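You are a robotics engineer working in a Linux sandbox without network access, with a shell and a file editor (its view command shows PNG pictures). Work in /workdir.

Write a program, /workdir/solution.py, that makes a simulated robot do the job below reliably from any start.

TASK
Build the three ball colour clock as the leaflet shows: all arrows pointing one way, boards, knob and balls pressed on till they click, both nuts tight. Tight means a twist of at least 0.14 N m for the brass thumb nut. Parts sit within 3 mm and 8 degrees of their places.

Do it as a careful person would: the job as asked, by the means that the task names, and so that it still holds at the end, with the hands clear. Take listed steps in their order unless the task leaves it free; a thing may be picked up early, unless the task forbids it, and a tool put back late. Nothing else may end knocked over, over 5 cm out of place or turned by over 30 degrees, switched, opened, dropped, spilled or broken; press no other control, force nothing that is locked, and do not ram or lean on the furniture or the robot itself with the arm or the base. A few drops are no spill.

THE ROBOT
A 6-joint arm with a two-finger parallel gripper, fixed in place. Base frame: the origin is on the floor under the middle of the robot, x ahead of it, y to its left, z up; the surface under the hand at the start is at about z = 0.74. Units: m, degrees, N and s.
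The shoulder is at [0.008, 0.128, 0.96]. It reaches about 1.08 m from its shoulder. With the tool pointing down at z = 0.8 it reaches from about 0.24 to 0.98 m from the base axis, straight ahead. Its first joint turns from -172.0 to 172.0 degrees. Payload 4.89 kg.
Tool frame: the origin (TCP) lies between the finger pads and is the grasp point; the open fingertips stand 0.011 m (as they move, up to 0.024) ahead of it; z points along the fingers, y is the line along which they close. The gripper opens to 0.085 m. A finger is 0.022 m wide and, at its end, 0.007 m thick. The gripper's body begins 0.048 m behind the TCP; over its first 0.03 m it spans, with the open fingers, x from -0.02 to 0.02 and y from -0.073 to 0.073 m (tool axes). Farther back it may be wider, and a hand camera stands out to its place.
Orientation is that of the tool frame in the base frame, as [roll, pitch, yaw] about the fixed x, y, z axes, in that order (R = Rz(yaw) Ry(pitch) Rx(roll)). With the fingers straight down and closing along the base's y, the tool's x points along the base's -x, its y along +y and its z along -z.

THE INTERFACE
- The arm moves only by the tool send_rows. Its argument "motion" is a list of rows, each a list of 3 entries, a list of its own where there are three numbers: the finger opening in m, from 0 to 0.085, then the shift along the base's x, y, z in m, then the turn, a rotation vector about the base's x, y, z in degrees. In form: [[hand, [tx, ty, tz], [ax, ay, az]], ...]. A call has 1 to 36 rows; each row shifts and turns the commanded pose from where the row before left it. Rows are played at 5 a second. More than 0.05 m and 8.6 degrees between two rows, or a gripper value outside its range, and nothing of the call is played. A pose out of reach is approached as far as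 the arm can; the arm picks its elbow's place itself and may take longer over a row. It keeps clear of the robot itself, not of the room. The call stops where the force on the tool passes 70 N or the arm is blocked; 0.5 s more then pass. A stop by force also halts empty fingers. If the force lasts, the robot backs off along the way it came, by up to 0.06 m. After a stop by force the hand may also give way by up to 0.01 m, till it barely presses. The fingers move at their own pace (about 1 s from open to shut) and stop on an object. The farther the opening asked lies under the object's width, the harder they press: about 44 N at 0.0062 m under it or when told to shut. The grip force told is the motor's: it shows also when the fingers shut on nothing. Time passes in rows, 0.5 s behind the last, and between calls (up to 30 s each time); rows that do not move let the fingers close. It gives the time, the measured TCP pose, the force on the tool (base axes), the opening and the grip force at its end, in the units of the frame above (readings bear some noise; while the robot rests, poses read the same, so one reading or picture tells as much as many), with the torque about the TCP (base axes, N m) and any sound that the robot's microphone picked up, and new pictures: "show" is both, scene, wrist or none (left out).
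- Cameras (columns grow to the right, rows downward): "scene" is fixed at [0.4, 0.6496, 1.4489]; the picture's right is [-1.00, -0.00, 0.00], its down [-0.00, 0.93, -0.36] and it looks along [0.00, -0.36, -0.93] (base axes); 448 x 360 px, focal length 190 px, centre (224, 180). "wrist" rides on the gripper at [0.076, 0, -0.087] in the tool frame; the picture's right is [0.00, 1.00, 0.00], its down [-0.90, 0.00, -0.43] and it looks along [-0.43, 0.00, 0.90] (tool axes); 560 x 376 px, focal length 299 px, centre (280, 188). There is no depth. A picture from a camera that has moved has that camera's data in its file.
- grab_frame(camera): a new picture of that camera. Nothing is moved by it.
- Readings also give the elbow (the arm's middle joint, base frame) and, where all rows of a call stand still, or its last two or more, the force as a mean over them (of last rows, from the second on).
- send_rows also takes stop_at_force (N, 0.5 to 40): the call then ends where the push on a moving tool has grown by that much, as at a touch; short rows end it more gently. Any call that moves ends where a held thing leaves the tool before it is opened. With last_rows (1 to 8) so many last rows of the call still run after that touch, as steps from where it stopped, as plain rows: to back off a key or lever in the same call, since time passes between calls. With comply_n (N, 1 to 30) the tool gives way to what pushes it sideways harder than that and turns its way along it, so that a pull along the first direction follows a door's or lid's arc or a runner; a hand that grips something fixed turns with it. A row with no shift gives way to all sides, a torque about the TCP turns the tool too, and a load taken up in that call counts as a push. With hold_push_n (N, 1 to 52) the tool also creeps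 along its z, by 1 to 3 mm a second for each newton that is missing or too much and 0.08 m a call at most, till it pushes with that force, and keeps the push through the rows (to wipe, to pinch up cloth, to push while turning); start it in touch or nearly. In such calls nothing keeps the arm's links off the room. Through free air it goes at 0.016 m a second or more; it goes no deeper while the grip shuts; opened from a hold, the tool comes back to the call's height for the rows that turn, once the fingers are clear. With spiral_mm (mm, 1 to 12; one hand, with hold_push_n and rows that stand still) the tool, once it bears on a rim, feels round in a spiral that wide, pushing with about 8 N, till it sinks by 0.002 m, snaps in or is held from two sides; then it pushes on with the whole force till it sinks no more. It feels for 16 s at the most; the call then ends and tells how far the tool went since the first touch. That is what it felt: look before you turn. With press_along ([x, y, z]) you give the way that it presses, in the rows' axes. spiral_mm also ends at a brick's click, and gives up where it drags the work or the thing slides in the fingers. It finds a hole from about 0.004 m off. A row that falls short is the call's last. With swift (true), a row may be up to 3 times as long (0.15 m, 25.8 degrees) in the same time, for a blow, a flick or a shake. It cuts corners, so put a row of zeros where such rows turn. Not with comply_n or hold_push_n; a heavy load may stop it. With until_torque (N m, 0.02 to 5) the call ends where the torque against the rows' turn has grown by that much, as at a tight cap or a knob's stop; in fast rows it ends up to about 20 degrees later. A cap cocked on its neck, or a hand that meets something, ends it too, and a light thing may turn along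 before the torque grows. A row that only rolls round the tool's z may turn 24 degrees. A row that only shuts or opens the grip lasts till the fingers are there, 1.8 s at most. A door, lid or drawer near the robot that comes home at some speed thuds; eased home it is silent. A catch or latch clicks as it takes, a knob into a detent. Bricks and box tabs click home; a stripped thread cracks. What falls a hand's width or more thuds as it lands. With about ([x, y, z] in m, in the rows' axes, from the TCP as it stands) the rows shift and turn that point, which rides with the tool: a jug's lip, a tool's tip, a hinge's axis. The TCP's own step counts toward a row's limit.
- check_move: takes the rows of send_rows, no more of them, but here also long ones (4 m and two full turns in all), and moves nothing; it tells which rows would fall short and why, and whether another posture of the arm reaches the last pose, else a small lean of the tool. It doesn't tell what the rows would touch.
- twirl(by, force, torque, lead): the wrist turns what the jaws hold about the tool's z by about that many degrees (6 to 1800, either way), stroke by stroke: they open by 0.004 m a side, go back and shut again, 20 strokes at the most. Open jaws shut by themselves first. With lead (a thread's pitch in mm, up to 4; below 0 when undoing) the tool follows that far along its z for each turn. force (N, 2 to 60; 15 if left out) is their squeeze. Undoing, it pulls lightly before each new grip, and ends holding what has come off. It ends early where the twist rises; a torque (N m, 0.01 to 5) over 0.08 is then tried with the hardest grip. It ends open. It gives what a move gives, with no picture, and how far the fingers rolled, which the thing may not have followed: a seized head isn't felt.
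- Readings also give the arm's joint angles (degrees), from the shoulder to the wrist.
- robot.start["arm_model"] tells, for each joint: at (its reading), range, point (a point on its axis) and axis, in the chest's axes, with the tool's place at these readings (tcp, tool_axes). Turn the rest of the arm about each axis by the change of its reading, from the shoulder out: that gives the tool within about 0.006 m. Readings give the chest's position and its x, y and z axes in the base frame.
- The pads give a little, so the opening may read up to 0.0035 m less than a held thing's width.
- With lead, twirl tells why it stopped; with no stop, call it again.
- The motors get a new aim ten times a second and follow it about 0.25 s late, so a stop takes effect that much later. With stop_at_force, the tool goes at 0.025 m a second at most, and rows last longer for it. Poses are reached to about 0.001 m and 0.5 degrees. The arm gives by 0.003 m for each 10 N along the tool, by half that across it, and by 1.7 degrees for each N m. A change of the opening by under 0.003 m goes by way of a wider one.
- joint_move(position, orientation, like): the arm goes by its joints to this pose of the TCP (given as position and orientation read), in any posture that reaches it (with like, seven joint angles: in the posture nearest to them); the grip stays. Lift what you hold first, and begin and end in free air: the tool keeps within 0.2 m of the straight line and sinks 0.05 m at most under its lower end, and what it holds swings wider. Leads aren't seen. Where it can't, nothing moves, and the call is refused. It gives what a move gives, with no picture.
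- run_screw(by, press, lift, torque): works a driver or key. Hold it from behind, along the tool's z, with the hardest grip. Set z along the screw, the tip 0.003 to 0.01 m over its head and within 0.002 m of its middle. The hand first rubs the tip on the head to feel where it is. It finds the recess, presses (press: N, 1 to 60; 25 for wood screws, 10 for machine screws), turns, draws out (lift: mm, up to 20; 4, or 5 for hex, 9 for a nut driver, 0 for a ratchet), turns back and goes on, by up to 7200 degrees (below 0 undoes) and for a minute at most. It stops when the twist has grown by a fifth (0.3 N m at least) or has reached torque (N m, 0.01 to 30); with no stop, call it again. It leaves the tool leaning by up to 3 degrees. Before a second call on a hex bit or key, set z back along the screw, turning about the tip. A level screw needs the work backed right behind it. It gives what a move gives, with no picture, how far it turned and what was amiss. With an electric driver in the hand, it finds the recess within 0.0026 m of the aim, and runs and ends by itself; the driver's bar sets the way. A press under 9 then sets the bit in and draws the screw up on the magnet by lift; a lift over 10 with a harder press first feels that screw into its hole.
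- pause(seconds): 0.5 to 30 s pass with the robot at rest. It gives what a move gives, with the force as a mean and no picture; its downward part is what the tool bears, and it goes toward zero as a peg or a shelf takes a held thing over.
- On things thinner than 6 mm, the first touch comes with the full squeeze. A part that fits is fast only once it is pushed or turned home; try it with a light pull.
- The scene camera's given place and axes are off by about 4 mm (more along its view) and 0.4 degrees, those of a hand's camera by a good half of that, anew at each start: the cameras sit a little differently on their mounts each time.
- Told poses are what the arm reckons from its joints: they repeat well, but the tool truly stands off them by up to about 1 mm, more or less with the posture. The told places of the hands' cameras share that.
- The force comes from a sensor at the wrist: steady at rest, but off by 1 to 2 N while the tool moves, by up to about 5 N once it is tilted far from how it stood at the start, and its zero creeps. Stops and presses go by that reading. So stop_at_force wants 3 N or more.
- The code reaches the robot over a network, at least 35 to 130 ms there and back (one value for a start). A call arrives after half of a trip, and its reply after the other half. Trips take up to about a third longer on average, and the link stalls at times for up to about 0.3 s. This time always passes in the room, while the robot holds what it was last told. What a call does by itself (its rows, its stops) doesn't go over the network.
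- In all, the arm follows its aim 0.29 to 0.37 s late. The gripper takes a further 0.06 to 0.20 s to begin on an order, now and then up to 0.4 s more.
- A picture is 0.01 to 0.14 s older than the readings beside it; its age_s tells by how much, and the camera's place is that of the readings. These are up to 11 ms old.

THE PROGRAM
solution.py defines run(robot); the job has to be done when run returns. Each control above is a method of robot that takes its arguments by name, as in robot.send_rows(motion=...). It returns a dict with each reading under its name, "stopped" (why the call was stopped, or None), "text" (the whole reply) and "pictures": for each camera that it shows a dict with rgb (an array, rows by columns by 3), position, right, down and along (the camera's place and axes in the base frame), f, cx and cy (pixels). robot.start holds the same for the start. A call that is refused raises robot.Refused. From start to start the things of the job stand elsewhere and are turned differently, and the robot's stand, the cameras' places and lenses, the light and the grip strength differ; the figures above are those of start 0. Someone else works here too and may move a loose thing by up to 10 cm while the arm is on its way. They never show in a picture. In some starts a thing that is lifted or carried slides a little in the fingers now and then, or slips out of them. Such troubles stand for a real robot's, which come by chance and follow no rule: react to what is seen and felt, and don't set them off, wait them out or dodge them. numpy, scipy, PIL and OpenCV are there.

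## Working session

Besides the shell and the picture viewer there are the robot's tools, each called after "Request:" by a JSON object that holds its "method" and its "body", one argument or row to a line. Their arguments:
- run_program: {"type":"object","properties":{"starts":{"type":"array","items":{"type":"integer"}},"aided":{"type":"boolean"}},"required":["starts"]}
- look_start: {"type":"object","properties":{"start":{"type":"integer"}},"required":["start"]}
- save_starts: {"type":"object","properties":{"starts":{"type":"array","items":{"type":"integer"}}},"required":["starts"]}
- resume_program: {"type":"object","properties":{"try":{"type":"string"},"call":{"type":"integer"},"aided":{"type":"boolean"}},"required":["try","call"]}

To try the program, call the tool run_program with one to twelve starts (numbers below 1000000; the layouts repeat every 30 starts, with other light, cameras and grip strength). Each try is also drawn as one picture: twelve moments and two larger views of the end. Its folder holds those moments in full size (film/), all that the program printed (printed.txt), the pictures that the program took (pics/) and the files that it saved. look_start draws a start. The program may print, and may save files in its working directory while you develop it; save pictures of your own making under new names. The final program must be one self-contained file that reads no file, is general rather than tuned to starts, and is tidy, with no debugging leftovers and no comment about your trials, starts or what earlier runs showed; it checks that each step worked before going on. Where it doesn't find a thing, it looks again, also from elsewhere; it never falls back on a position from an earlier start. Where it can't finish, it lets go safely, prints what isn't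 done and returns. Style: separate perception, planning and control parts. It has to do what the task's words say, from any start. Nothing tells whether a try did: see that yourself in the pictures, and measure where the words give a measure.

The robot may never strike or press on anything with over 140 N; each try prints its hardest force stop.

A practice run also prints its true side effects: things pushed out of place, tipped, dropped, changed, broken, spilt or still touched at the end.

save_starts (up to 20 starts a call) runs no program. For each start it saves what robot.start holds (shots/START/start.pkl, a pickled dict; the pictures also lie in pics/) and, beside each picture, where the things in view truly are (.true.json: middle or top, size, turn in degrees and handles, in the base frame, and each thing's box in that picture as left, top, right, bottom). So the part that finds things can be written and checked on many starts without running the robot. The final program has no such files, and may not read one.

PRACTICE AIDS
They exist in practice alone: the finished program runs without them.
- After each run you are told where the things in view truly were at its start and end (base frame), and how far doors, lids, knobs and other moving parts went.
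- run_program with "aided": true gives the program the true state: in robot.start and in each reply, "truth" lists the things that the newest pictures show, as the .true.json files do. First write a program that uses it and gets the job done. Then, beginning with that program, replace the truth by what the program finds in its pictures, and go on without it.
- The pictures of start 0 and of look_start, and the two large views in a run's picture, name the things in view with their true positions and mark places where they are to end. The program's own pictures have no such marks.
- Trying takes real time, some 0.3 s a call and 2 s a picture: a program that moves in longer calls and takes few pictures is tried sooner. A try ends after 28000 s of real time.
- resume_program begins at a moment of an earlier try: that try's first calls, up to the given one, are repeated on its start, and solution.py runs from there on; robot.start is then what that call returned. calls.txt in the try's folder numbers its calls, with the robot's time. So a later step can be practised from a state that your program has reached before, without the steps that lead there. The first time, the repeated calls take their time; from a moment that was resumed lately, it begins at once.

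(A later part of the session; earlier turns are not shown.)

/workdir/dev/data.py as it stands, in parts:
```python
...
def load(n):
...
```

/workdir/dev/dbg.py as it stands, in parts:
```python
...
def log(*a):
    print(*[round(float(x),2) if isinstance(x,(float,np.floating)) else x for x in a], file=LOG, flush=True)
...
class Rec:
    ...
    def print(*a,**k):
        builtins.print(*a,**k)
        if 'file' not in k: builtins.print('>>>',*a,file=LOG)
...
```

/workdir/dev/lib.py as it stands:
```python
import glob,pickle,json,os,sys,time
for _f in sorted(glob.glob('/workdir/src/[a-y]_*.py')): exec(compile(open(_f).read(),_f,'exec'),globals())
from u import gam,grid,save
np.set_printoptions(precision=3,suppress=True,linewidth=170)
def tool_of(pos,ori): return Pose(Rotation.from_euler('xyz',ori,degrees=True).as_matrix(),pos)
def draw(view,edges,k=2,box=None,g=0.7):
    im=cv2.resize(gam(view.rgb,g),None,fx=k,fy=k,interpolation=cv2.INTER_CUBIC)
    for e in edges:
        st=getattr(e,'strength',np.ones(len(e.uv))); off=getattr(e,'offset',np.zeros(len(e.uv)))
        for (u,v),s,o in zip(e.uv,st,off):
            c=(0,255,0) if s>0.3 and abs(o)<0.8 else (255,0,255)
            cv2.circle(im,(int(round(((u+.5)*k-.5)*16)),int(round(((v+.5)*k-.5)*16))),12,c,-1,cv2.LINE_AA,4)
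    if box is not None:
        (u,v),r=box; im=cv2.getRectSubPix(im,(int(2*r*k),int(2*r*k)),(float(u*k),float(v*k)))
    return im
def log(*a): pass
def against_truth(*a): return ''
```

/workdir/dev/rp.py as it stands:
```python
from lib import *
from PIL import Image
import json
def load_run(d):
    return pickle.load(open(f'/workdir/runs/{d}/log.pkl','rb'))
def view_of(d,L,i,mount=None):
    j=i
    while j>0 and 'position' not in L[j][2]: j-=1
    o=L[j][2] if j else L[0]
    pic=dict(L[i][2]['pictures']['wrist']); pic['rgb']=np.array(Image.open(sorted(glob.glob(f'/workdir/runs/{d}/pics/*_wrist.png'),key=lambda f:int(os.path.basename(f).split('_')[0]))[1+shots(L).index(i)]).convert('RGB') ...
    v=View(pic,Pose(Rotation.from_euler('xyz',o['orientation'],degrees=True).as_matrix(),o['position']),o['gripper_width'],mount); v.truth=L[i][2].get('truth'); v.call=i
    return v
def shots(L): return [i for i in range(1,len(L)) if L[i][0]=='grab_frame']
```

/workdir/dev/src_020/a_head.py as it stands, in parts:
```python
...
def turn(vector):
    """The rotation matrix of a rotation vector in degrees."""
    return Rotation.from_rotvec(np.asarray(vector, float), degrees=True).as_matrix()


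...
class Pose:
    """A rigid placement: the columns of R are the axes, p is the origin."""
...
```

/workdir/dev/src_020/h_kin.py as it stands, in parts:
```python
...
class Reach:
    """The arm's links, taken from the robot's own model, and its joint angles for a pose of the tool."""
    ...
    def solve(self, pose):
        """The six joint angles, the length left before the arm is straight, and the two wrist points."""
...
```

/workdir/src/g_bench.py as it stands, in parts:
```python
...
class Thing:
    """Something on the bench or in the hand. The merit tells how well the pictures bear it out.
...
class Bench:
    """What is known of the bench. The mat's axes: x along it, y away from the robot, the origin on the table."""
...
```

Request:
{"method": "run_program", "body": {
  "starts": [60,61,62,64,67,69,70,74,76,79,82,89],
  "aided": true
}}

```text
start 60: the program ran to its end; ended at 1184 s after 456 calls; force stops 0; side effects: none; picture: runs/021_start60/film.png
truly, at the start (base frame, m): clock kit base middle [0.455, 0.467, 0.769], turned -45.0 degrees; black ball bar middle [0.362, 0.373, 0.765], turned -45.0 degrees; cream spacer middle [0.385, 0.767, 0.749], turned 44.0 degrees; cream spacer middle [0.273, 0.489, 0.757], turned -137.0 degrees; blue controller board middle [0.226, 0.646, 0.76], turned -44.0 degrees; brass thumb nut middle [0.555, 0.508, 0.749], turned -178.0 degrees; brass thumb nut middle [0.471, 0.255, 0.755], turned -55.0 degrees; white diffuser ball middle [0.449, 0.164, 0.76], turned 125.0 degrees; white diffuser ball middle [0.755, 0.376, 0.76], turned -33.0 degrees; grey project board middle [0.42, 0.431, 0.749], turned -45.0 degrees; colour clock leaflet middle [0.634, 0.67, 0.873], turned -50.0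 degrees
truly, at the end (base frame, m): clock kit base middle [0.455, 0.467, 0.769], turned -45.0 degrees; black ball bar middle [0.476, 0.488, 0.782], turned 135.0 degrees; blue controller board middle [0.408, 0.469, 0.77], turned -45.0 degrees; red timekeeper board middle [0.475, 0.401, 0.763], turned -45.0 degrees; orange setting knob middle [0.422, 0.454, 0.78], turned 81.0 degrees; brass thumb nut middle [0.544, 0.42, 0.788], turned 107.0 degrees; brass thumb nut middle [0.408, 0.556, 0.788], turned 95.0 degrees; white diffuser ball middle [0.476, 0.488, 0.801], turned -56.0 degrees; white diffuser ball middle [0.444, 0.521, 0.801], turned -119.0 degrees; white diffuser ball middle [0.509, 0.456, 0.801], turned -171.0 degrees; grey project board middle [0.42, 0.431, 0.749], turned -45.0 degrees; colour clock leaflet middle [0.634, 0.67, 0.873], turned -50.0 degrees
The clock is built.
cpu 44 calls 456

start 61: the program ran to its end; ended at 1463 s after 569 calls; force stops 0; side effects: none; picture: runs/021_start61/film.png
truly, at the start (base frame, m): clock kit base middle [0.349, 0.502, 0.769], turned -45.0 degrees; black ball bar middle [0.241, 0.414, 0.765], turned 154.0 degrees; cream spacer middle [0.274, 0.659, 0.757], turned 26.0 degrees; blue controller board middle [0.168, 0.842, 0.752], turned 30.0 degrees; red timekeeper board middle [0.046, 0.659, 0.752], turned 76.0 degrees; green lamp board middle [0.072, 0.452, 0.747], turned -98.0 degrees; green lamp board middle [0.264, 0.722, 0.753], turned 105.0 degrees; green lamp board middle [-0.018, 0.611, 0.747], turned -176.0 degrees; orange setting knob middle [0.324, 0.652, 0.755], turned -85.0 degrees; brass thumb nut middle [0.585, 0.298, 0.755], turned 139.0 degrees; brass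 thumb nut middle [0.558, 0.232, 0.747], turned -169.0 degrees; white diffuser ball middle [0.377, 0.327, 0.768], turned -63.0 degrees; white diffuser ball middle [0.703, 0.435, 0.76], turned 98.0 degrees; white diffuser ball middle [0.566, 0.117, 0.76], turned -109.0 degrees; grey project board middle [0.314, 0.467, 0.749], turned -45.0 degrees
truly, at the end (base frame, m): clock kit base middle [0.349, 0.502, 0.769], turned -45.0 degrees; black ball bar middle [0.37, 0.523, 0.782], turned -45.0 degrees; blue controller board middle [0.302, 0.504, 0.77], turned -45.0 degrees; red timekeeper board middle [0.369, 0.437, 0.763], turned -45.0 degrees; brass thumb nut middle [0.438, 0.455, 0.788], turned -162.0 degrees; brass thumb nut middle [0.303, 0.591, 0.788], turned -25.0 degrees; white diffuser ball middle [0.403, 0.491, 0.801], turned -150.0 degrees; white diffuser ball middle [0.703, 0.435, 0.76], turned 98.0 degrees; white diffuser ball middle [0.415, 0.639, 0.76], turned -101.0 degrees; colour clock leaflet middle [0.542, 0.692, 0.873], turned -34.0 degrees; grey project board middle [0.314, 0.467, 0.749], turned -45.0 degrees
middle ball: the part isn't on its seat
middle ball: the part isn't on its seat
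middle ball: the arm stopped on its way: stopped in row 8: the force on the tool changed by as much as was asked; the commanded pose now lies on the row's line, as far along as the tool got
middle ball: the arm stopped on its way: stopped in row 9: the force on the tool changed by as much as was asked; the commanded pose now lies on the row's line, as far along as the tool got
middle ball: the arm stopped on its way: stopped in row 9: the force on the tool changed by as much as was asked; the commanded pose now lies on the row's line, as far along as the tool got
middle ball: the arm stopped on its way: stopped in row 10: the force on the tool changed by as much as was asked; the commanded pose now lies on the row's line, as far along as the tool got
Not done: middle ball, right ball
cpu 75 calls 569

start 62: the program ran to its end; ended at 1534 s after 587 calls; force stops 0; side effects: none; picture: runs/021_start62/film.png
truly, at the start (base frame, m): clock kit base middle [0.385, 0.537, 0.769], turned -45.0 degrees; black ball bar middle [0.256, 0.434, 0.761], turned 157.0 degrees; cream spacer middle [0.258, 0.623, 0.757], turned -42.0 degrees; blue controller board middle [0.154, 0.88, 0.752], turned -113.0 degrees; red timekeeper board middle [0.143, 0.576, 0.754], turned -102.0 degrees; green lamp board middle [0.182, 0.606, 0.755], turned 150.0 degrees; green lamp board middle [0.284, 0.705, 0.755], turned -165.0 degrees; green lamp board middle [0.18, 0.752, 0.755], turned -108.0 degrees; orange setting knob middle [0.057, 0.791, 0.747], turned -36.0 degrees; brass thumb nut middle [0.651, 0.41, 0.749], turned 167.0 degrees; white diffuser ball middle [0.706, 0.296, 0.757], turned 35.0 degrees; white diffuser ball middle [0.643, 0.514, 0.757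], turned -152.0 degrees; white diffuser ball middle [0.458, 0.371, 0.768], turned -2.0 degrees; grey project board middle [0.349, 0.502, 0.749], turned -45.0 degrees
truly, at the end (base frame, m): clock kit base middle [0.384, 0.537, 0.769], turned -45.0 degrees; black ball bar middle [0.405, 0.559, 0.782], turned 135.0 degrees; blue controller board middle [0.337, 0.54, 0.77], turned -45.0 degrees; red timekeeper board middle [0.404, 0.472, 0.763], turned -45.0 degrees; orange setting knob middle [0.351, 0.525, 0.78], turned 165.0 degrees; brass thumb nut middle [0.474, 0.491, 0.788], turned -164.0 degrees; brass thumb nut middle [0.338, 0.626, 0.788], turned -136.0 degrees; white diffuser ball middle [0.438, 0.527, 0.801], turned -140.0 degrees; white diffuser ball middle [0.373, 0.591, 0.801], turned 23.0 degrees; white diffuser ball middle [0.405, 0.559, 0.801], turned 157.0 degrees; grey project board middle [0.349, 0.502, 0.749], turned -45.0 degrees; colour clock leaflet middle [0.586, 0.725, 0.873], turned -38.0 degrees
middle green board: the part is no longer there
The clock is built.
cpu 110 calls 587

start 64: the program ran to its end; ended at 195 s after 95 calls; force stops 0; side effects: none; picture: runs/021_start64/film.png
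truly, at the start (base frame, m): clock kit base middle [0.385, 0.608, 0.769], turned -45.0 degrees; black ball bar middle [0.274, 0.493, 0.761], turned -69.0 degrees; blue controller board middle [0.098, 0.591, 0.756], turned 143.0 degrees; red timekeeper board middle [0.166, 0.834, 0.754], turned 59.0 degrees; green lamp board middle [0.078, 0.807, 0.747], turned 155.0 degrees; green lamp board middle [0.087, 0.74, 0.755], turned -64.0 degrees; green lamp board middle [0.217, 0.68, 0.755], turned -147.0 degrees; brass thumb nut middle [0.468, 0.27, 0.755], turned -55.0 degrees; brass thumb nut middle [0.524, 0.306, 0.755], turned 66.0 degrees; white diffuser ball middle [0.357, 0.323, 0.76], turned 165.0 degrees; white diffuser ball middle [0.742, 0.553, 0.76], turned -95.0 degrees; white diffuser ball middle [0.589, 0.433, 0.768], turned -127.0 degrees; grey project board middle [0.349, 0.573, 0.749], turned -45.0 degrees
truly, at the end (base frame, m): clock kit base middle [0.385, 0.608, 0.769], turned -45.0 degrees; black ball bar middle [0.274, 0.493, 0.761], turned -69.0 degrees; cream spacer middle [0.052, 0.635, 0.749], turned -107.0 degrees; blue controller board middle [0.337, 0.61, 0.77], turned -44.0 degrees; red timekeeper board middle [0.404, 0.543, 0.764], turned -45.0 degrees; green lamp board middle [0.078, 0.807, 0.747], turned 155.0 degrees; green lamp board middle [0.087, 0.74, 0.755], turned -64.0 degrees; green lamp board middle [0.217, 0.68, 0.755], turned -147.0 degrees; brass thumb nut middle [0.468, 0.27, 0.755], turned -55.0 degrees; white diffuser ball middle [0.357, 0.323, 0.76], turned 165.0 degrees; white diffuser ball middle [0.589, 0.433, 0.768], turned -127.0 degrees; grey project board middle [0.349, 0.573, 0.749], turned -45.0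 degrees; colour clock leaflet middle [0.556, 0.763, 0.873], turned -38.0 degrees
blue board: there is no place to look from
blue board: there is no place to look from
blue board: there is no place to look from
blue board: there is no place to look from
blue board: there is no place to look from
blue board: there is no place to look from
Not done: blue board, left green board, middle green board, right green board, knob, left spacer, right spacer, bar, left nut, right nut, left ball, middle ball, right ball
cpu 34 calls 95

start 67: the program ran to its end; ended at 2015 s after 427 calls; force stops 0; side effects: none; picture: runs/021_start67/film.png
truly, at the start (base frame, m): clock kit base middle [0.416, 0.581, 0.769], turned -58.0 degrees; black ball bar middle [0.16, 0.673, 0.755], turned -118.0 degrees; blue controller board middle [0.3, 0.782, 0.76], turned -166.0 degrees; red timekeeper board middle [0.149, 0.843, 0.75], turned -72.0 degrees; green lamp board middle [0.223, 0.812, 0.755], turned 33.0 degrees; green lamp board middle [0.223, 0.963, 0.747], turned 102.0 degrees; green lamp board middle [0.288, 0.952, 0.747], turned -67.0 degrees; brass thumb nut middle [0.629, 0.403, 0.755], turned -170.0 degrees; brass thumb nut middle [0.483, 0.38, 0.755], turned -18.0 degrees; white diffuser ball middle [0.409, 0.332, 0.768], turned 17.0 degrees; white diffuser ball middle [0.496, 0.214, 0.76], turned -41.0 degrees; white diffuser ball middle [0.272, 0.526, 0.768], turned -180.0 degrees
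truly, at the end (base frame, m): clock kit base middle [0.416, 0.581, 0.769], turned -58.0 degrees; black ball bar middle [0.441, 0.596, 0.783], turned -58.0 degrees; blue controller board middle [0.37, 0.594, 0.77], turned -58.0 degrees; red timekeeper board middle [0.421, 0.513, 0.764], turned -58.0 degrees; orange setting knob middle [0.381, 0.577, 0.78], turned -5.0 degrees; brass thumb nut middle [0.629, 0.403, 0.755], turned -170.0 degrees; brass thumb nut middle [0.39, 0.678, 0.789], turned 12.0 degrees; white diffuser ball middle [0.409, 0.332, 0.768], turned 17.0 degrees; white diffuser ball middle [0.496, 0.214, 0.76], turned -41.0 degrees; white diffuser ball middle [0.272, 0.526, 0.768], turned -180.0 degrees; grey project board middle [0.349, 0.573, 0.749], turned -45.0 degrees; colour clock leaflet middle [0.584, 0.796, 0.873], turned -45.0 degrees
left nut: the part slipped out of the fingers
left nut: the part doesn't come home
Not done: left nut, right nut, left ball, middle ball, right ball
cpu 37 calls 427

start 69: the program ran to its end; ended at 2461 s after 533 calls; force stops 0; side effects: none; picture: runs/021_start69/film.png
truly, at the start (base frame, m): clock kit base middle [0.349, 0.573, 0.769], turned -45.0 degrees; black ball bar middle [0.256, 0.479, 0.765], turned -45.0 degrees; blue controller board middle [0.005, 0.622, 0.757], turned 17.0 degrees; red timekeeper board middle [0.181, 0.642, 0.754], turned 117.0 degrees; green lamp board middle [0.219, 0.852, 0.747], turned -73.0 degrees; green lamp board middle [0.168, 0.43, 0.747], turned -10.0 degrees; green lamp board middle [-0.016, 0.725, 0.747], turned -29.0 degrees; brass thumb nut middle [0.429, 0.647, 0.751], turned -43.0 degrees; brass thumb nut middle [0.496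, 0.58, 0.747], turned 124.0 degrees; white diffuser ball middle [0.446, 0.433, 0.768], turned 43.0 degrees; white diffuser ball middle [0.494, 0.345, 0.768], turned 60.0 degrees; white diffuser ball middle [0.387, 0.326, 0.768], turned -64.0 degrees; grey project board middle [0.314, 0.537, 0.749], turned -45.0 degrees
truly, at the end (base frame, m): clock kit base middle [0.349, 0.573, 0.769], turned -45.0 degrees; black ball bar middle [0.37, 0.594, 0.783], turned -45.0 degrees; blue controller board middle [0.302, 0.575, 0.77], turned -45.0 degrees; red timekeeper board middle [0.369, 0.508, 0.763], turned -44.0 degrees; orange setting knob middle [0.316, 0.561, 0.78], turned -59.0 degrees; brass thumb nut middle [0.438, 0.526, 0.789], turned -12.0 degrees; brass thumb nut middle [0.303, 0.662, 0.788], turned -167.0 degrees; white diffuser ball middle [0.446, 0.433, 0.768], turned 43.0 degrees; white diffuser ball middle [0.494, 0.345, 0.768], turned 60.0 degrees; white diffuser ball middle [0.387, 0.326, 0.768], turned -64.0 degrees; colour clock leaflet middle [0.564, 0.705, 0.873], turned -46.0 degrees; grey project board middle [0.314, 0.537, 0.749], turned -45.0 degrees
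looking round: the arm stopped on its way: out of reach
left spacer: the part slipped out of the fingers
right nut: the part slipped out of the fingers
right nut: the part doesn't come home
Not done: right nut, left ball, middle ball, right ball
cpu 70 calls 533

start 70: the program ran to its end; ended at 1281 s after 501 calls; force stops 0; side effects: none; picture: runs/021_start70/film.png
truly, at the start (base frame, m): clock kit base middle [0.385, 0.467, 0.769], turned -45.0 degrees; black ball bar middle [0.291, 0.332, 0.762], turned -77.0 degrees; cream spacer middle [0.003, 0.541, 0.749], turned 24.0 degrees; cream spacer middle [0.349, 0.67, 0.749], turned -62.0 degrees; blue controller board middle [0.186, 0.573, 0.76], turned -14.0 degrees; red timekeeper board middle [0.221, 0.753, 0.75], turned 2.0 degrees; green lamp board middle [0.225, 0.511, 0.755], turned -128.0 degrees; green lamp board middle [0.302, 0.713, 0.747], turned -136.0 degrees; green lamp board middle [0.014, 0.657, 0.747], turned -25.0 degrees; orange setting knob middle [0.478, 0.542, 0.747], turned -98.0 degrees; brass thumb nut middle [0.627, 0.337, 0.755], turned 87.0 degrees; brass thumb nut middle [0.524, 0.194, 0.755], turned -137.0 degrees; white diffuser ball middle [0.577, 0.387, 0.768], turned -164.0 degrees; white diffuser ball middle [0.701, 0.179, 0.76], turned -102.0 degrees; white diffuser ball middle [0.35, 0.175, 0.76], turned 43.0 degrees; grey project board middle [0.349, 0.431, 0.749], turned -45.0 degrees
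truly, at the end (base frame, m): clock kit base middle [0.384, 0.467, 0.769], turned -45.0 degrees; black ball bar middle [0.405, 0.488, 0.782], turned 135.0 degrees; blue controller board middle [0.337, 0.469, 0.77], turned -45.0 degrees; red timekeeper board middle [0.404, 0.402, 0.763], turned -45.0 degrees; green lamp board middle [0.406, 0.488, 0.765], turned -45.0 degrees; green lamp board middle [0.373, 0.52, 0.765], turned -45.0 degrees; orange setting knob middle [0.351, 0.455, 0.78], turned -93.0 degrees; brass thumb nut middle [0.474, 0.42, 0.788], turned -161.0 degrees; brass thumb nut middle [0.338, 0.556, 0.788], turned 157.0 degrees; white diffuser ball middle [0.577, 0.388, 0.768], turned -164.0 degrees; white diffuser ball middle [0.388, 0.615, 0.76], turned 135.0 degrees; white diffuser ball middle [0.373, 0.521, 0.801], turned -175.0 degrees; grey project board middle [0.349, 0.431, 0.749], turned -45.0 degrees
looking round: the arm stopped on its way: out of reach
left ball: the part isn't on its seat
middle ball: the arm stopped on its way: out of reach
middle ball: the arm stopped on its way: out of reach
middle ball: the arm stopped on its way: out of reach
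middle ball: the arm stopped on its way: out of reach
middle ball: the arm stopped on its way: out of reach
middle ball: the arm stopped on its way: out of reach
the arm stopped on its way: out of reach
Not done: middle ball, right ball
cpu 76 calls 501

start 74: the program ran to its end; ended at 519 s after 256 calls; force stops 0; side effects: none; picture: runs/021_start74/film.png
truly, at the start (base frame, m): clock kit base middle [0.503, 0.605, 0.769], turned 140.0 degrees; black ball bar middle [0.379, 0.518, 0.762], turned 152.0 degrees; cream spacer middle [0.163, 0.795, 0.749], turned -146.0 degrees; cream spacer middle [0.421, 0.826, 0.757], turned -169.0 degrees; blue controller board middle [0.248, 0.849, 0.76], turned -142.0 degrees; red timekeeper board middle [0.171, 0.71, 0.754], turned -165.0 degrees; green lamp board middle [0.563, 0.693, 0.755], turned 134.0 degrees; green lamp board middle [0.234, 0.718, 0.755], turned -83.0 degrees; green lamp board middle [0.322, 0.885, 0.755], turned -153.0 degrees; orange setting knob middle [0.367, 0.911, 0.748], turned 127.0 degrees; brass thumb nut middle [0.672, 0.421, 0.755], turned -157.0 degrees; brass thumb nut middle [0.544, 0.31, 0.75], turned -29.0 degrees; white diffuser ball middle [0.801, 0.552, 0.76], turned -56.0 degrees; white diffuser ball middle [0.675, 0.322, 0.76], turned 21.0 degrees; white diffuser ball middle [0.48, 0.362, 0.76], turned -139.0 degrees; grey project board middle [0.455, 0.608, 0.749], turned -45.0 degrees
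truly, at the end (base frame, m): clock kit base middle [0.504, 0.605, 0.769], turned 140.0 degrees; black ball bar middle [0.379, 0.519, 0.762], turned 152.0 degrees; cream spacer middle [0.163, 0.795, 0.749], turned -146.0 degrees; cream spacer middle [0.329, 0.823, 0.757], turned -170.0 degrees; blue controller board middle [0.551, 0.608, 0.77], turned 140.0 degrees; red timekeeper board middle [0.478, 0.668, 0.764], turned 140.0 degrees; green lamp board middle [0.484, 0.582, 0.765], turned 141.0 degrees; green lamp board middle [0.449, 0.612, 0.765], turned 140.0 degrees; green lamp board middle [0.52, 0.553, 0.765], turned 140.0 degrees; orange setting knob middle [0.558, 0.392, 0.756], turned 134.0 degrees; brass thumb nut middle [0.673, 0.421, 0.755], turned -157.0 degrees; brass thumb nut middle [0.544, 0.31, 0.75], turned -29.0 degrees; white diffuser ball middle [0.801, 0.552, 0.76], turned -56.0 degrees; white diffuser ball middle [0.675, 0.322, 0.76], turned 21.0 degrees; white diffuser ball middle [0.48, 0.362, 0.76], turned -139.0 degrees; grey project board middle [0.455, 0.608, 0.749], turned -45.0 degrees
knob: there is no room to put the part down
knob: there is no room to put the part down
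knob: there is no room to put the part down
knob: there is no room to put the part down
knob: there is no room to put the part down
knob: there is no room to put the part down
putting down: there is no room to put the part down
putting down: there is no room to put the part down
Not done: knob, left spacer, right spacer, bar, left nut, right nut, left ball, middle ball, right ball
cpu 54 calls 256

start 76: the program ran to its end; ended at 737 s after 350 calls; force stops 0; side effects: none; picture: runs/021_start76/film.png
truly, at the start (base frame, m): clock kit base middle [0.526, 0.467, 0.769], turned -45.0 degrees; black ball bar middle [0.303, 0.44, 0.76], turned -19.0 degrees; cream spacer middle [0.369, 0.305, 0.749], turned -140.0 degrees; blue controller board middle [0.395, 0.835, 0.752], turned -71.0 degrees; red timekeeper board middle [0.156, 0.574, 0.746], turned 138.0 degrees; green lamp board middle [0.192, 0.544, 0.755], turned 24.0 degrees; green lamp board middle [0.533, 0.611, 0.747], turned -69.0 degrees; brass thumb nut middle [0.454, 0.25, 0.751], turned 137.0 degrees; white diffuser ball middle [0.617, 0.344, 0.768], turned 95.0 degrees; white diffuser ball middle [0.569, 0.165, 0.768], turned 81.0 degrees; white diffuser ball middle [0.888, 0.217, 0.76], turned -10.0 degrees
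truly, at the end (base frame, m): clock kit base middle [0.526, 0.467, 0.769], turned -45.0 degrees; black ball bar middle [0.303, 0.44, 0.76], turned -19.0 degrees; cream spacer middle [0.369, 0.305, 0.749], turned -140.0 degrees; blue controller board middle [0.479, 0.469, 0.77], turned -45.0 degrees; brass thumb nut middle [0.454, 0.25, 0.751], turned 137.0 degrees; white diffuser ball middle [0.617, 0.344, 0.768], turned 95.0 degrees; white diffuser ball middle [0.569, 0.166, 0.768], turned 81.0 degrees; white diffuser ball middle [0.888, 0.217, 0.76], turned -10.0 degrees; grey project board middle [0.491, 0.431, 0.749], turned -45.0 degrees
knob: the part slipped out of the fingers
knob: the part isn't on its seat
knob: no knob is to be found
knob: no knob is to be found
knob: there is no place to look from
knob: there is no place to look from
Not done: knob, left spacer, right spacer, bar, left nut, right nut, left ball, middle ball, right ball
cpu 89 calls 350

start 79: the program ran to its end; ended at 1562 s after 585 calls; force stops 0; side effects: none; picture: runs/021_start79/film.png
truly, at the start (base frame, m): clock kit base middle [0.526, 0.467, 0.769], turned -45.0 degrees; black ball bar middle [0.248, 0.438, 0.747], turned 137.0 degrees; blue controller board middle [0.315, 0.692, 0.76], turned 129.0 degrees; brass thumb nut middle [0.778, 0.249, 0.751], turned -132.0 degrees; white diffuser ball middle [0.608, 0.279, 0.768], turned -47.0 degrees; white diffuser ball middle [0.766, 0.114, 0.76], turned 11.0 degrees; white diffuser ball middle [0.542, 0.132, 0.76], turned -119.0 degrees; grey project board middle [0.491, 0.431, 0.749], turned -45.0 degrees
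truly, at the end (base frame, m): clock kit base middle [0.526, 0.467, 0.769], turned -45.0 degrees; black ball bar middle [0.548, 0.488, 0.782], turned 135.0 degrees; blue controller board middle [0.479, 0.469, 0.77], turned -45.0 degrees; red timekeeper board middle [0.546, 0.402, 0.763], turned -45.0 degrees; orange setting knob middle [0.493, 0.455, 0.78], turned -101.0 degrees; brass thumb nut middle [0.48, 0.556, 0.788], turned -53.0 degrees; white diffuser ball middle [0.516, 0.521, 0.801], turned -73.0 degrees; white diffuser ball middle [0.58, 0.456, 0.801], turned -159.0 degrees; white diffuser ball middle [0.548, 0.488, 0.801], turned 53.0 degrees; grey project board middle [0.491, 0.431, 0.749], turned -45.0 degrees; colour clock leaflet middle [0.699, 0.682, 0.873], turned -31.0 degrees
left ball: the part doesn't go on
The clock is built.
cpu 70 calls 585

start 82: the program ran to its end; ended at 1513 s after 622 calls; force stops 0; side effects: none; picture: runs/021_start82/film.png
truly, at the start (base frame, m): clock kit base middle [0.526, 0.537, 0.769], turned -45.0 degrees; black ball bar middle [0.408, 0.381, 0.754], turned 140.0 degrees; cream spacer middle [0.334, 0.643, 0.757], turned 25.0 degrees; cream spacer middle [0.247, 0.79, 0.749], turned 154.0 degrees; blue controller board middle [0.196, 0.741, 0.752], turned 78.0 degrees; red timekeeper board middle [0.442, 0.775, 0.746], turned -90.0 degrees; green lamp board middle [0.31, 0.732, 0.755], turned 51.0 degrees; green lamp board middle [0.111, 0.664, 0.747], turned 77.0 degrees; green lamp board middle [0.297, 0.842, 0.747], turned 112.0 degrees; orange setting knob middle [0.249, 0.552, 0.755], turned -156.0 degrees; brass thumb nut middle [0.369, 0.543, 0.755], turned 58.0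 degrees; brass thumb nut middle [0.735, 0.473, 0.751], turned 134.0 degrees; white diffuser ball middle [0.794, 0.197, 0.76], turned 52.0 degrees; white diffuser ball middle [0.544, 0.354, 0.768], turned 43.0 degrees; white diffuser ball middle [0.655, 0.419, 0.768], turned -64.0 degrees; grey project board middle [0.491, 0.502, 0.749], turned -45.0 degrees
truly, at the end (base frame, m): clock kit base middle [0.526, 0.537, 0.769], turned -45.0 degrees; black ball bar middle [0.547, 0.559, 0.782], turned 135.0 degrees; blue controller board middle [0.479, 0.539, 0.77], turned -45.0 degrees; red timekeeper board middle [0.546, 0.472, 0.763], turned -47.0 degrees; orange setting knob middle [0.493, 0.525, 0.78], turned 97.0 degrees; brass thumb nut middle [0.48, 0.626, 0.788], turned -170.0 degrees; brass thumb nut middle [0.615, 0.49, 0.788], turned 146.0 degrees; white diffuser ball middle [0.58, 0.527, 0.801], turned -21.0 degrees; white diffuser ball middle [0.547, 0.559, 0.801], turned -37.0 degrees; white diffuser ball middle [0.515, 0.592, 0.801], turned -91.0 degrees; grey project board middle [0.491, 0.502, 0.749], turned -45.0 degrees; colour clock leaflet middle [0.754, 0.712, 0.873], turned -62.0 degrees
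right spacer: the part is no longer there
left ball: the part isn't on its seat
The clock is built.
cpu 69 calls 622

start 89: the program ran to its end; ended at 717 s after 338 calls; force stops 0; side effects: none; picture: runs/021_start89/film.png
truly, at the start (base frame, m): clock kit base middle [0.346, 0.583, 0.769], turned 144.0 degrees; black ball bar middle [0.108, 0.538, 0.754], turned -52.0 degrees; cream spacer middle [0.196, 0.427, 0.747], turned 127.0 degrees; blue controller board middle [0.032, 0.74, 0.757], turned -30.0 degrees; red timekeeper board middle [0.097, 0.857, 0.746], turned 38.0 degrees; green lamp board middle [0.197, 0.879, 0.747], turned -112.0 degrees; green lamp board middle [-0.013, 0.624, 0.747], turned -33.0 degrees; green lamp board middle [0.137, 0.621, 0.755], turned -18.0 degrees; brass thumb nut middle [0.231, 0.39, 0.747], turned 68.0 degrees; white diffuser ball middle [0.603, 0.576, 0.759], turned 18.0 degrees; white diffuser ball middle [0.553, 0.331, 0.768], turned -157.0 degrees; white diffuser ball middle [0.445, 0.235, 0.768], turned -38.0 degrees
truly, at the end (base frame, m): clock kit base middle [0.346, 0.583, 0.769], turned 144.0 degrees; black ball bar middle [0.108, 0.538, 0.754], turned -52.0 degrees; cream spacer middle [0.297, 0.418, 0.765], turned 45.0 degrees; cream spacer middle [0.406, 0.503, 0.767], turned 114.0 degrees; blue controller board middle [0.393, 0.589, 0.77], turned 144.0 degrees; red timekeeper board middle [0.316, 0.644, 0.763], turned 144.0 degrees; green lamp board middle [0.366, 0.532, 0.765], turned 144.0 degrees; green lamp board middle [0.328, 0.559, 0.765], turned 144.0 degrees; green lamp board middle [0.291, 0.586, 0.765], turned 144.0 degrees; brass thumb nut middle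 [0.43, 0.417, 0.755], turned -68.0 degrees; brass thumb nut middle [0.231, 0.39, 0.747], turned 68.0 degrees; white diffuser ball middle [0.603, 0.576, 0.759], turned 18.0 degrees; white diffuser ball middle [0.553, 0.331, 0.768], turned -157.0 degrees; white diffuser ball middle [0.445, 0.235, 0.768], turned -39.0 degrees; grey project board middle [0.314, 0.537, 0.749], turned -45.0 degrees; colour clock leaflet middle [0.516, 0.805, 0.873], turned -43.0 degrees
looking round: the arm stopped on its way: out of reach
right spacer: something lies where the part was to be put down
right spacer: something lies where the part was to be put down
right spacer: something lies where the part was to be put down
right spacer: something lies where the part was to be put down
right spacer: something lies where the part was to be put down
right spacer: something lies where the part was to be put down
putting down: something lies where the part was to be put down
putting down: something lies where the part was to be put down
Not done: right spacer, bar, left nut, right nut, left ball, middle ball, right ball
cpu 54 calls 338
```

```bash
cd /workdir; cp solution.py dev/sol_021.py; for s in 67 69; do echo == $s; grep -A28 "^left nut t" runs/021_start$s/log.txt | grep -v "base \[\|inspect\|last look" | cut -c1-200 | head -34; done
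```

```text
== 67
left nut t = 564.0 call 283
  grasp direct pitch 0 off 0.0 cost 0.0 margin 6.0 at [ 0.23 -0.04  0.02]
  gripped 22.1 21.1 20.9 [1.1, 0.5, -0.9] [-0.09  0.   -0.15]
  held [-0.07 -0.18  0.19 -0.28 -0.37 -0.  ] 0.68  w 22.1 T: [-0.6 -0.3  0.1] yaw 0 tilt 1
   !  stopped in row 11: the held thing left the tool; the commanded pose is now the measured on
>>> left nut: the part slipped out of the fingers
search [('ball', 0.57, 0), ('ball', 0.65, 0), ('nut', 0.72, 0), ('ball', 0.63, 0), ('nut', 0.77, 3)]
left nut t = 603.5 call 306
  grasp direct pitch 0 off 0.0 cost 1.29 margin 6.0 at [0.18 0.02 0.01]
  gripped 22.1 21.1 20.5 [-0.1, 0.0, -0.6] [ 0.31  0.   -0.22]
  held [-0.51 -0.11  0.36 -0.08  0.16  0.  ] 0.59  w 22.1 T: [-0.  -0.7 -4.7] yaw 0 tilt 180
  held [ 0.05 -0.07  0.2  -0.06  0.25  0.  ] 0.5  w 21.6 T: [ 0.1  1.  -5.1] yaw 0 tilt 176
  touch -2.1 entry 10.0 [0.9, 0.2, -1.0]
  started -2.06 [0.9, 0.2, -1.0] [-0.04  0.11 -0.01]
  twirl 810.2 0.03 50.2 ['chest axes: [[1.0, 0.0, 0.0], [0.0, 1.0, 0.0], [0.0, 0.0, 1.0]]', 'fingers rolled: 1000.0', 'strokes: 7']
  twirl 811.3 0.03 150.2 ['chest axes: [[1.0, 0.0, 0.0], [0.0, 1.0, 0.0], [0.0, 0.0, 1.0]]', 'fingers rolled: 1000.0', 'strokes: 7']
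  twirl 812.8 0.03 150.3 ['chest axes: [[1.0, 0.0, 0.0], [0.0, 1.0, 0.0], [0.0, 0.0, 1.0]]', 'fingers rolled: 900.0', 'strokes: 6']
  twirl 816.3 0.03 150.9 ['chest axes: [[1.0, 0.0, 0.0], [0.0, 1.0, 0.0], [0.0, 0.0, 1.0]]', 'fingers rolled: 900.0', 'strokes: 6']
  measured 0.69 -2.49 3.64 0.54 fast False T: [-0.2  0.3 -3.8] yaw 0 tilt 180
  started -3.18 [1.0, -0.3, -0.2] [ 0.03  0.1  -0.02]
  twirl 808.1 0.03 50.0 ['chest axes: [[1.0, 0.0, 0.0], [0.0, 1.0, 0.0], [0.0, 0.0, 1.0]]', 'fingers rolled: 1000.0', 'strokes: 7']
  twirl 809.3 0.03 150.5 ['chest axes: [[1.0, 0.0, 0.0], [0.0, 1.0, 0.0], [0.0, 0.0, 1.0]]', 'fingers rolled: 1000.0', 'strokes: 7']
  twirl 810.7 0.03 150.6 ['chest axes: [[1.0, 0.0, 0.0], [0.0, 1.0, 0.0], [0.0, 0.0, 1.0]]', 'fingers rolled: 900.0', 'strokes: 6']
  twirl 811.4 0.03 150.7 ['chest axes: [[1.0, 0.0, 0.0], [0.0, 1.0, 0.0], [0.0, 0.0, 1.0]]', 'fingers rolled: 900.0', 'strokes: 6']
  measured 1.06 -3.78 1.89 0.64 fast False T: [-0.8  0.4 -5. ] yaw 0 tilt 180
  started -4.45 [1.1, -1.1, -0.1] [ 0.18  0.13 -0.01]
  twirl 807.9 0.03 -11.4 ['chest axes: [[1.0, 0.0, 0.0], [0.0, 1.0, 0.0], [0.0, 0.0, 1.0]]', 'fingers rolled: 1000.0', 'strokes: 7']
  twirl 808.9 0.03 88.8 ['chest axes: [[1.0, 0.0, 0.0], [0.0, 1.0, 0.0], [0.0, 0.0, 1.0]]', 'fingers rolled: 1000.0', 'strokes: 7']
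  twirl 809.8 0.03 149.2 ['chest axes: [[1.0, 0.0, 0.0], [0.0, 1.0, 0.0], [0.0, 0.0, 1.0]]', 'fingers rolled: 960.0', 'strokes: 6']
  twirl 810.6 0.03 149.0 ['chest axes: [[1.0, 0.0, 0.0], [0.0, 1.0, 0.0], [0.0, 0.0, 1.0]]', 'fingers rolled: 900.0', 'strokes: 6']
== 69
left nut t = 647.3 call 322
  grasp direct pitch 0 off 0.0 cost 0.0 margin 6.0 at [0.1  0.16 0.01]
  gripped 22.0 21.1 43.9 [-0.7, -1.4, 0.5] [0.13 0.   0.11]
  held [ 0.22 -0.09 -0.14 -0.04 -0.12 -0.  ] 0.67  w 22.0 T: [-0.  -0.7 -0.4] yaw 0 tilt 1
  held [-0.02 -0.06  0.08 -0.12 -1.6  -0.01] 0.63  w 22.0 T: [ 1.3 -0.2  0.5] yaw 0 tilt 0
  touch 6.7 entry 10.0 [-0.3, -1.1, 0.8]
  started 6.41 [-1.3, -1.2, 3.9] [ 0.17 -0.08  0.02]
  twirl 813.3 0.03 150.1 ['chest axes: [[1.0, 0.0, 0.0], [0.0, 1.0, 0.0], [0.0, 0.0, 1.0]]', 'fingers rolled: 1000.0', 'strokes: 7']
  twirl 811.6 0.03 150.1 ['chest axes: [[1.0, 0.0, 0.0], [0.0, 1.0, 0.0], [0.0, 0.0, 1.0]]', 'fingers rolled: 900.0', 'strokes: 6']
   !  the twist at the wrist rose to the torque asked for
  twirl 811.6 0.03 54.3 ['fingers rolled: 79.0', 'strokes: 3', 'stopped: the twist at the wrist rose to the torque asked for']
   !  stopped in row 7: the torque grew by the amount asked; the commanded pose is now the measu
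  tighten 0.21 0.0 True 6.0 [ 0.21  0.1  -0.06] 43.6
   !  stopped in row 4: the torque grew by the amount asked; the commanded pose is now the measu
  tighten 0.21 0.0 True 1.5 [ 0.19  0.   -0.18] 44.2
  measured 0.34 0.26 1.78 0.67 fast True T: [ 1.2 -0.1 -0.2] yaw 0 tilt 0
right nut t = 880.4 call 367
  grasp staged pitch 0 off 0.0 cost 0.01 margin 6.0 at [0.01 0.16 0.01]
  gripped 21.3 21.1 44.0 [0.1, -1.8, 0.1] [-0.31  0.    0.08]
  held [-0.21 -0.1   0.35  0.    3.54  0.11] 0.57  w 21.3 T: [ 0.6 -0.4  0.6] yaw 0 tilt 90
  park [ 0.   -0.1   0.03] [0. 0. 0.] tilt 93.54
  held [-0.27 -0.    0.4   0.    0.51  0.08] 0.6  w 21.3 T: [ 0.4  0.3 -0. ] yaw 0 tilt 90
```

```bash
cd /workdir; cat > dev/lg.sh <<'E'
#!/bin/sh
# lg.sh RUN_DIR_SUFFIX 'pattern' N  -> compact log from first match
grep -A$3 -m1 "$2" /workdir/runs/$1/log.txt | grep -v "  base \[\|last look\|! heard" | sed "s/\['chest axes[^']*', //; s/; the commanded pose.*//; s/  */ /g; s/ yaw 0//; s/np.float64//g" | cut -c1-${4:-170}
E
chmod +x dev/lg.sh; dev/lg.sh 021_start69 "^right nut t" 32 | tail -n +6; echo; dev/lg.sh 021_start61 "^middle ball t" 60 | head -50
```

```text
 park [ 0. -0.1 0.03] [0. 0. 0.] tilt 93.54
 held [-0.27 -0. 0.4 0. 0.51 0.08] 0.6 w 21.3 T: [ 0.4 0.3 -0. ] tilt 90
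 inspect nut -> nut 0.7 tilt 90 T: [ 0.6 0.1 -0.7] tilt 90
 grasp staged pitch 25 off -0.01 cost 3.24 margin 6.0 at [ 0. -0.09 0.02]
 gripped 21.3 21.1 44.1 [-0.1, -1.5, 1.6] [-0.85 0. 0.44]
 held [-0.28 -0.02 0.11 -0.01 -1.11 -0.03] 0.64 w 21.3 T: [ 1.8 0.9 -0. ] tilt 90
 park [ 0.02 -0.09 0.03] [46. 46. 0.] tilt 1.11
 ! stopped in row 27: the held thing left the tool
>>> right nut: the part slipped out of the fingers
search [('ball', 0.55, 0), ('ball', 0.57, 0), ('ball', 0.54, 0), ('nut', 0.67, 7)]
right nut t = 994.1 call 412
 inspect nut -> nut 0.69 tilt 2 T: [ 0.3 -0.5 -3.9] tilt 180
 grasp direct pitch 0 off 0.0 cost 1.26 margin 6.0 at [ 0.05 -0.05 0.01]
 gripped 21.7 21.1 43.5 [-0.2, -1.1, 0.2] [-0.47 0. 0.11]
 held [-0.11 -0.15 0.45 -0.11 1.63 0.01] 0.45 w 21.7 T: [ 1. 0.1 -4.8] tilt 180
 held [-0.43 -0. -0.16 -0.13 -4.22 -0.01] 0.55 w 21.7 T: [ 0.3 -0.1 -3.9] tilt 177
 touch -2.3 entry 10.0 [-0.2, -1.1, -0.2]
 started -2.28 [-0.2, -1.1, -0.2] [0.17 0. 0.01]
 twirl 809.1 0.03 121.1 'fingers rolled: 1000.0', 'strokes: 6']
 twirl 809.5 0.03 150.8 'fingers rolled: 930.0', 'strokes: 6']
 twirl 811.2 0.03 151.0 'fingers rolled: 900.0', 'strokes: 6']
 twirl 813.4 0.03 150.6 'fingers rolled: 900.0', 'strokes: 6']
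 measured 0.17 -2.61 1.86 0.43 fast False T: [-0.3 -0.3 -3.8] tilt 180

middle ball t = 1092.8 call 407
 inspect ball -> ball 0.77 tilt 0 T: [ 1. 0.3 -0.8] tilt 97
 grasp direct pitch 0 off 0.0 cost 0.0 margin 6.0 at [ 0.43 -0.07 0.02]
 gripped 39.6 39.7 25.9 [0.1, 0.5, 0.2] [0.61 0. 0.18]
 held [-2.07 0.18 3.81 -0. -0. -0. ] 0.98 w 39.6 T: [-0.2 -0.4 0.1] tilt 99
 held [ 0.32 -0.01 -0.22 -0. -0. -0. ] 0.91 w 39.6 T: [-1.4 -0.2 0.7] tilt 99
 touch 9.4 entry 9.5 [0.4, -0.1, 1.8]
 held [ 0.06 -0.01 -0.07 0. 0. 0. ] 0.92 w 39.6 T: [-1.2 -0. 0.5] tilt 99
 touch 9.5 entry 9.5 [0.5, 0.4, 1.7]
 spiral 7.2 ['chest position: [-0.0002, -0.0001, 0.96]', 'chest axes: [[1.0, 0.0, 0.0001], [0.0, 1.0, 0.0001], [-0.0001, -0.0001, 1.0]]']
 press 11 [1.1, 1.6, 2.5] stopped in row 8: th
 press 18 [6.5, 4.7, 16.9] 
 press 28 [0.4, 0.7, 3.4] stopped in row 22: t
 measured 2.15 -2.38 0.0 0.21 fast False T: [-30.6 31.9 -3.6] tilt 0
 measured 3.9 0.77 0.0 0.2 fast False T: [-28.8 33.3 -0.5] tilt 0
>>> middle ball: the part isn't on its seat
middle ball t = 1194.7 call 450
 inspect ball -> ball 0.12 tilt 1 T: [-25.1 33.8 -1.8] tilt 0
search [('ball', 0.5, 0), ('nut', 0.36, 110), ('ball', 0.72, 0)]
 inspect ball -> ball 0.73 tilt 0 T: [ 0.7 0.5 -0.8] tilt 38
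 grasp direct pitch 0 off 0.0 cost 0.0 margin 6.0 at [0.04 0.19 0.02]
 gripped 39.1 39.7 25.5 [0.2, 0.3, 0.9] [-0.42 0. -0.04]
 held [ 0.06 0.18 -0.57 0. 0. 0. ] 0.93 w 39.1 T: [ 0.6 -0.1 -0.1] tilt 38
 held [ 0.3 0.02 -0.28 -0. -0. -0. ] 0.97 w 39.1 T: [ 0. -0.7 -0.6] tilt 39
 touch 9.5 entry 9.5 [0.4, 0.9, 2.0]
 held [ 0.05 -0.01 -0.06 -0. 0. -0. ] 0.97 w 39.1 T: [-0.5 -0.3 -0.5] tilt 39
 touch 9.6 entry 9.5 [0.6, 0.3, 2.1]
 spiral 6.8 ['chest position: [-0.0002, -0.0001, 0.96]', 'chest axes: [[1.0, 0.0, 0.0001], [0.0, 1.0, 0.0001], [-0.0001, -0.0001, 1.0]]']
 press 11 [-0.5, 0.8, 1.8] stopped in row 7: th
 press 18 [-2.4, 7.9, 17.8] 
 press 28 [0.3, 2.1, 3.6] stopped in row 19: t
 measured 3.02 1.18 0.0 0.14 fast False T: [-34. 30.3 -0. ] tilt 0
 measured 2.57 2.54 0.0 0.14 fast False T: [-32.3 30.4 1.3] tilt 0
>>> middle ball: the part isn't on its seat
middle ball t = 1304.7 call 502
 inspect ball -> ball 0.1 tilt 1 T: [-30.4 30.4 4. ] tilt 0
search [('ball', 0.5, 0), ('nut', 0.36, 110), ('ball', 0.61, 0)]
 inspect ball -> ball 0.66 tilt 0 T: [-0.6 0.1 -0.9] tilt 97
 grasp staged pitch -16 off 0.0 cost 0.8 margin 6.0 at [-0.05 0.19 0.02]
>>> middle ball: the arm stopped on its way: stopped in row 8: the force on the tool changed by as much as was asked
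middle ball t = 1362.1 call 527
 inspect ball -> ball 0.73 tilt 97 T: [-0.5 -0. -0.7] tilt 97
 grasp staged pitch -16 off 0.0 cost 0.8 margin 6.0 at [-0.05 0.19 0.02]
>>> middle ball: the arm stopped on its way: stopped in row 9: the force on the tool changed by as much as was asked
middle ball t = 1393.3 call 540
 inspect ball -> ball 0.73 tilt 97 T: [-0.4 0.1 -0.6] tilt 97
 grasp staged pitch -16 off 0.0 cost 0.8 margin 6.0 at [-0.05 0.19 0.02]
>>> middle ball: the arm stopped on its way: stopped in row 9: the force on the tool changed by as much as was asked
```

```bash
cd /workdir/dev; cat >> rp.py <<'E'
def states(d): return pickle.load(open(f'/workdir/runs/{d}/states.pkl','rb'))
def bench_of(st):
    P=lambda q: None if q is None else Pose(*q); T=lambda t: Thing(t[0],P(t[1]),merit=t[2],unseen=t[3])
    b=Bench(P(st['mat'])); b.leaflet=P(st['leaflet']); b.base=P(st['base']); b.fitted=[T(t) for t in st['fitted']]; b.loose=[T(t) for t in st['loose']]; b.mount=P(st['mount']); return b
def pose_at(L,i):
    while i>0 and 'position' not in L[i][2]: i-=1
    o=L[i][2] if i else L[0]; return tool_of(o['position'],o['orientation'])
def show(L,a,b):
    for i in range(a,min(b+1,len(L))):
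        n,k,o=L[i]
        if n=='grab_frame': print(i,'grab'); continue
        m=k.get('motion',[]); 
        print(i,{x:y for x,y in k.items() if x!='motion'} or '',len(m),np.round(np.sum([r[1] for r in m],0)*1000) if m else '',np.round(np.sum([r[2] for r in m],0)) if m else '','p',np.round(o['position'],3),np.round(o['orientation']),'F',o['ft_force'],'w',o['gripper_width'],'j',np.round(np.delete(o['joint angles'],2)),(o['stopped'] or '')[:45],' | '.join(l[:200] for l in o['text'].split('\n') if 'reach' in l or l.startswith('heard')))
E
export OMP_NUM_THREADS=1; python3 - <<'E'
from rp import *
for s in (69,70,89):
    L=load_run(f'021_start{s}'); r=Reach(L[0])
    I=[i for i in range(1,len(L)) if 'reach' in L[i][2]['text']]
    print('==',s,I)
    for i in I[:1]+I[1:2]*(s==70):
        show(L,i-2 if i>2 else i,i)
        p=pose_at(L,i-1); J=[]
        for row in L[i][1]['motion']:
            p=Pose(turn(row[2])@p.R,p.p+row[1]); j,sl,_=r.solve(p); J.append(np.r_[j,sl*1000])
        print(np.round(np.array(J)[::4]))
print(r.ranges)
E
```

```text
== 69 [21]
19  10 [ 214. -211.    0.] [-0.  0. -0.] p [0.189 0.408 0.975] [-180.  -30.   46.] F [0.9, -0.4, 2.6] w 0.0851 j [  58.  -14.  141.  157.   96. -170.]  
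20 grab
21  36 [ 155. -153.    0.] [  92.   93. -226.] p [0.205 0.392 0.975] [-166.  -27.   16.] F [-0.3, 1.0, 2.4] w 0.0851 j [  54.  -17.  143.  156.   94. -147.]  out of reach, approached as far as the arm can: row 5 (row 5: the arm would meet the robot's body; short by 0.006 m and 7.0 degrees)
[[  57.  -15.  142.  157.   96. -166.  547.]
 [  52.  -17.  143.  156.   93. -141.  559.]
 [  47.  -20.  145.  155.   91. -116.  569.]
 [  42.  -22.  146.  154.   88.  -91.  578.]
 [  36.  -24.  147.  153.   85.  -67.  585.]
 [  30.  -26.  148.  151.   82.  -43.  590.]
 [  24.  -28.  148.  149.   80.  -18.  593.]
 [  19.  -29.  149.  147.   77.    6.  594.]
 [  13.  -30.  149.  145.   75.   30.  593.]]
== 70 [19, 487, 488, 493, 494, 499, 500, 501]
17  13 [-48. -30.  -0.] [-28. -33.  69.] p [0.006 0.506 0.975] [180. -30.  46.] F [0.3, 1.4, -0.1] w 0.085 j [  91.    2.  125.  149.  111. -139.]  
18 grab
19  9 [ 186. -161.    1.] [ -0.  -0. -30.] p [0.163 0.368 0.976] [-180.  -30.   20.] F [-0.1, 1.1, 0.1] w 0.085 j [  67.  -17.  140.  145.  111. -136.]  out of reach, approached as far as the arm can: row 7 (row 7: the arm would meet the robot's body; short by 0.019 m and 2.0 degrees)
[[  89.    1.  126.  149.  111. -138.  448.]
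 [  74.  -12.  137.  145.  111. -136.  515.]
 [  62.  -19.  142.  145.  111. -138.  550.]]
485  8 [-148. -149.   -1.] [-0. -0. -0.] p [-0.025  0.558  0.976] [180. -30.  15.] F [-0.1, 1.0, -0.4] w 0.085 j [ 97.  15. 105. 124. 120. -99.]  
486 grab
487  10 [ 211. -212.   -0.] [ 0. -0. -0.] p [0.172 0.359 0.975] [-180.  -30.   15.] F [-0.6, 1.0, -0.6] w 0.085 j [  67.  -17.  140.  144.  113. -132.]  out of reach, approached as far as the arm can: row 9 (row 9: the arm would meet the robot's body; short by 0.019 m and 0.0 degrees)
[[  96.   13.  108.  125.  120. -100.  334.]
 [  83.   -4.  128.  136.  118. -115.  457.]
 [  63.  -19.  142.  144.  112. -136.  548.]]
== 89 [21]
19  10 [ 212. -211.    1.] [-0.  0. -0.] p [0.176 0.4   0.976] [-180.  -30.   45.] F [0.5, -0.6, 0.1] w 0.0853 j [  59.  -16.  142.  156.   97. -168.]  
20 grab
21  36 [ 155. -154.   -0.] [  92.   93. -226.] p [0.178 0.398 0.975] [-178.  -30.   42.] F [0.0, -0.3, 0.6] w 0.0853 j [  59.  -16.  143.  156.   97. -165.]  out of reach, approached as far as the arm can: row 2 (row 2: the arm would meet the robot's body; short by 0.006 m and 7.0 degrees)
[[  59.  -16.  143.  156.   97. -165.  553.]
 [  54.  -19.  144.  155.   94. -140.  566.]
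 [  48.  -22.  146.  154.   92. -115.  576.]
 [  43.  -25.  147.  153.   89.  -90.  585.]
 [  37.  -27.  148.  151.   86.  -66.  593.]
 [  30.  -30.  149.  149.   83.  -42.  598.]
 [  24.  -32.  150.  146.   80.  -18.  601.]
 [  18.  -33.  150.  144.   77.    5.  603.]
 [  12.  -34.  150.  142.   74.   29.  602.]]
[[-170.  170.]
 [ -95.  112.]
 [   2.  164.]
 [ -66.  273.]
 [-170.  170.]
 [-175.  175.]]
```

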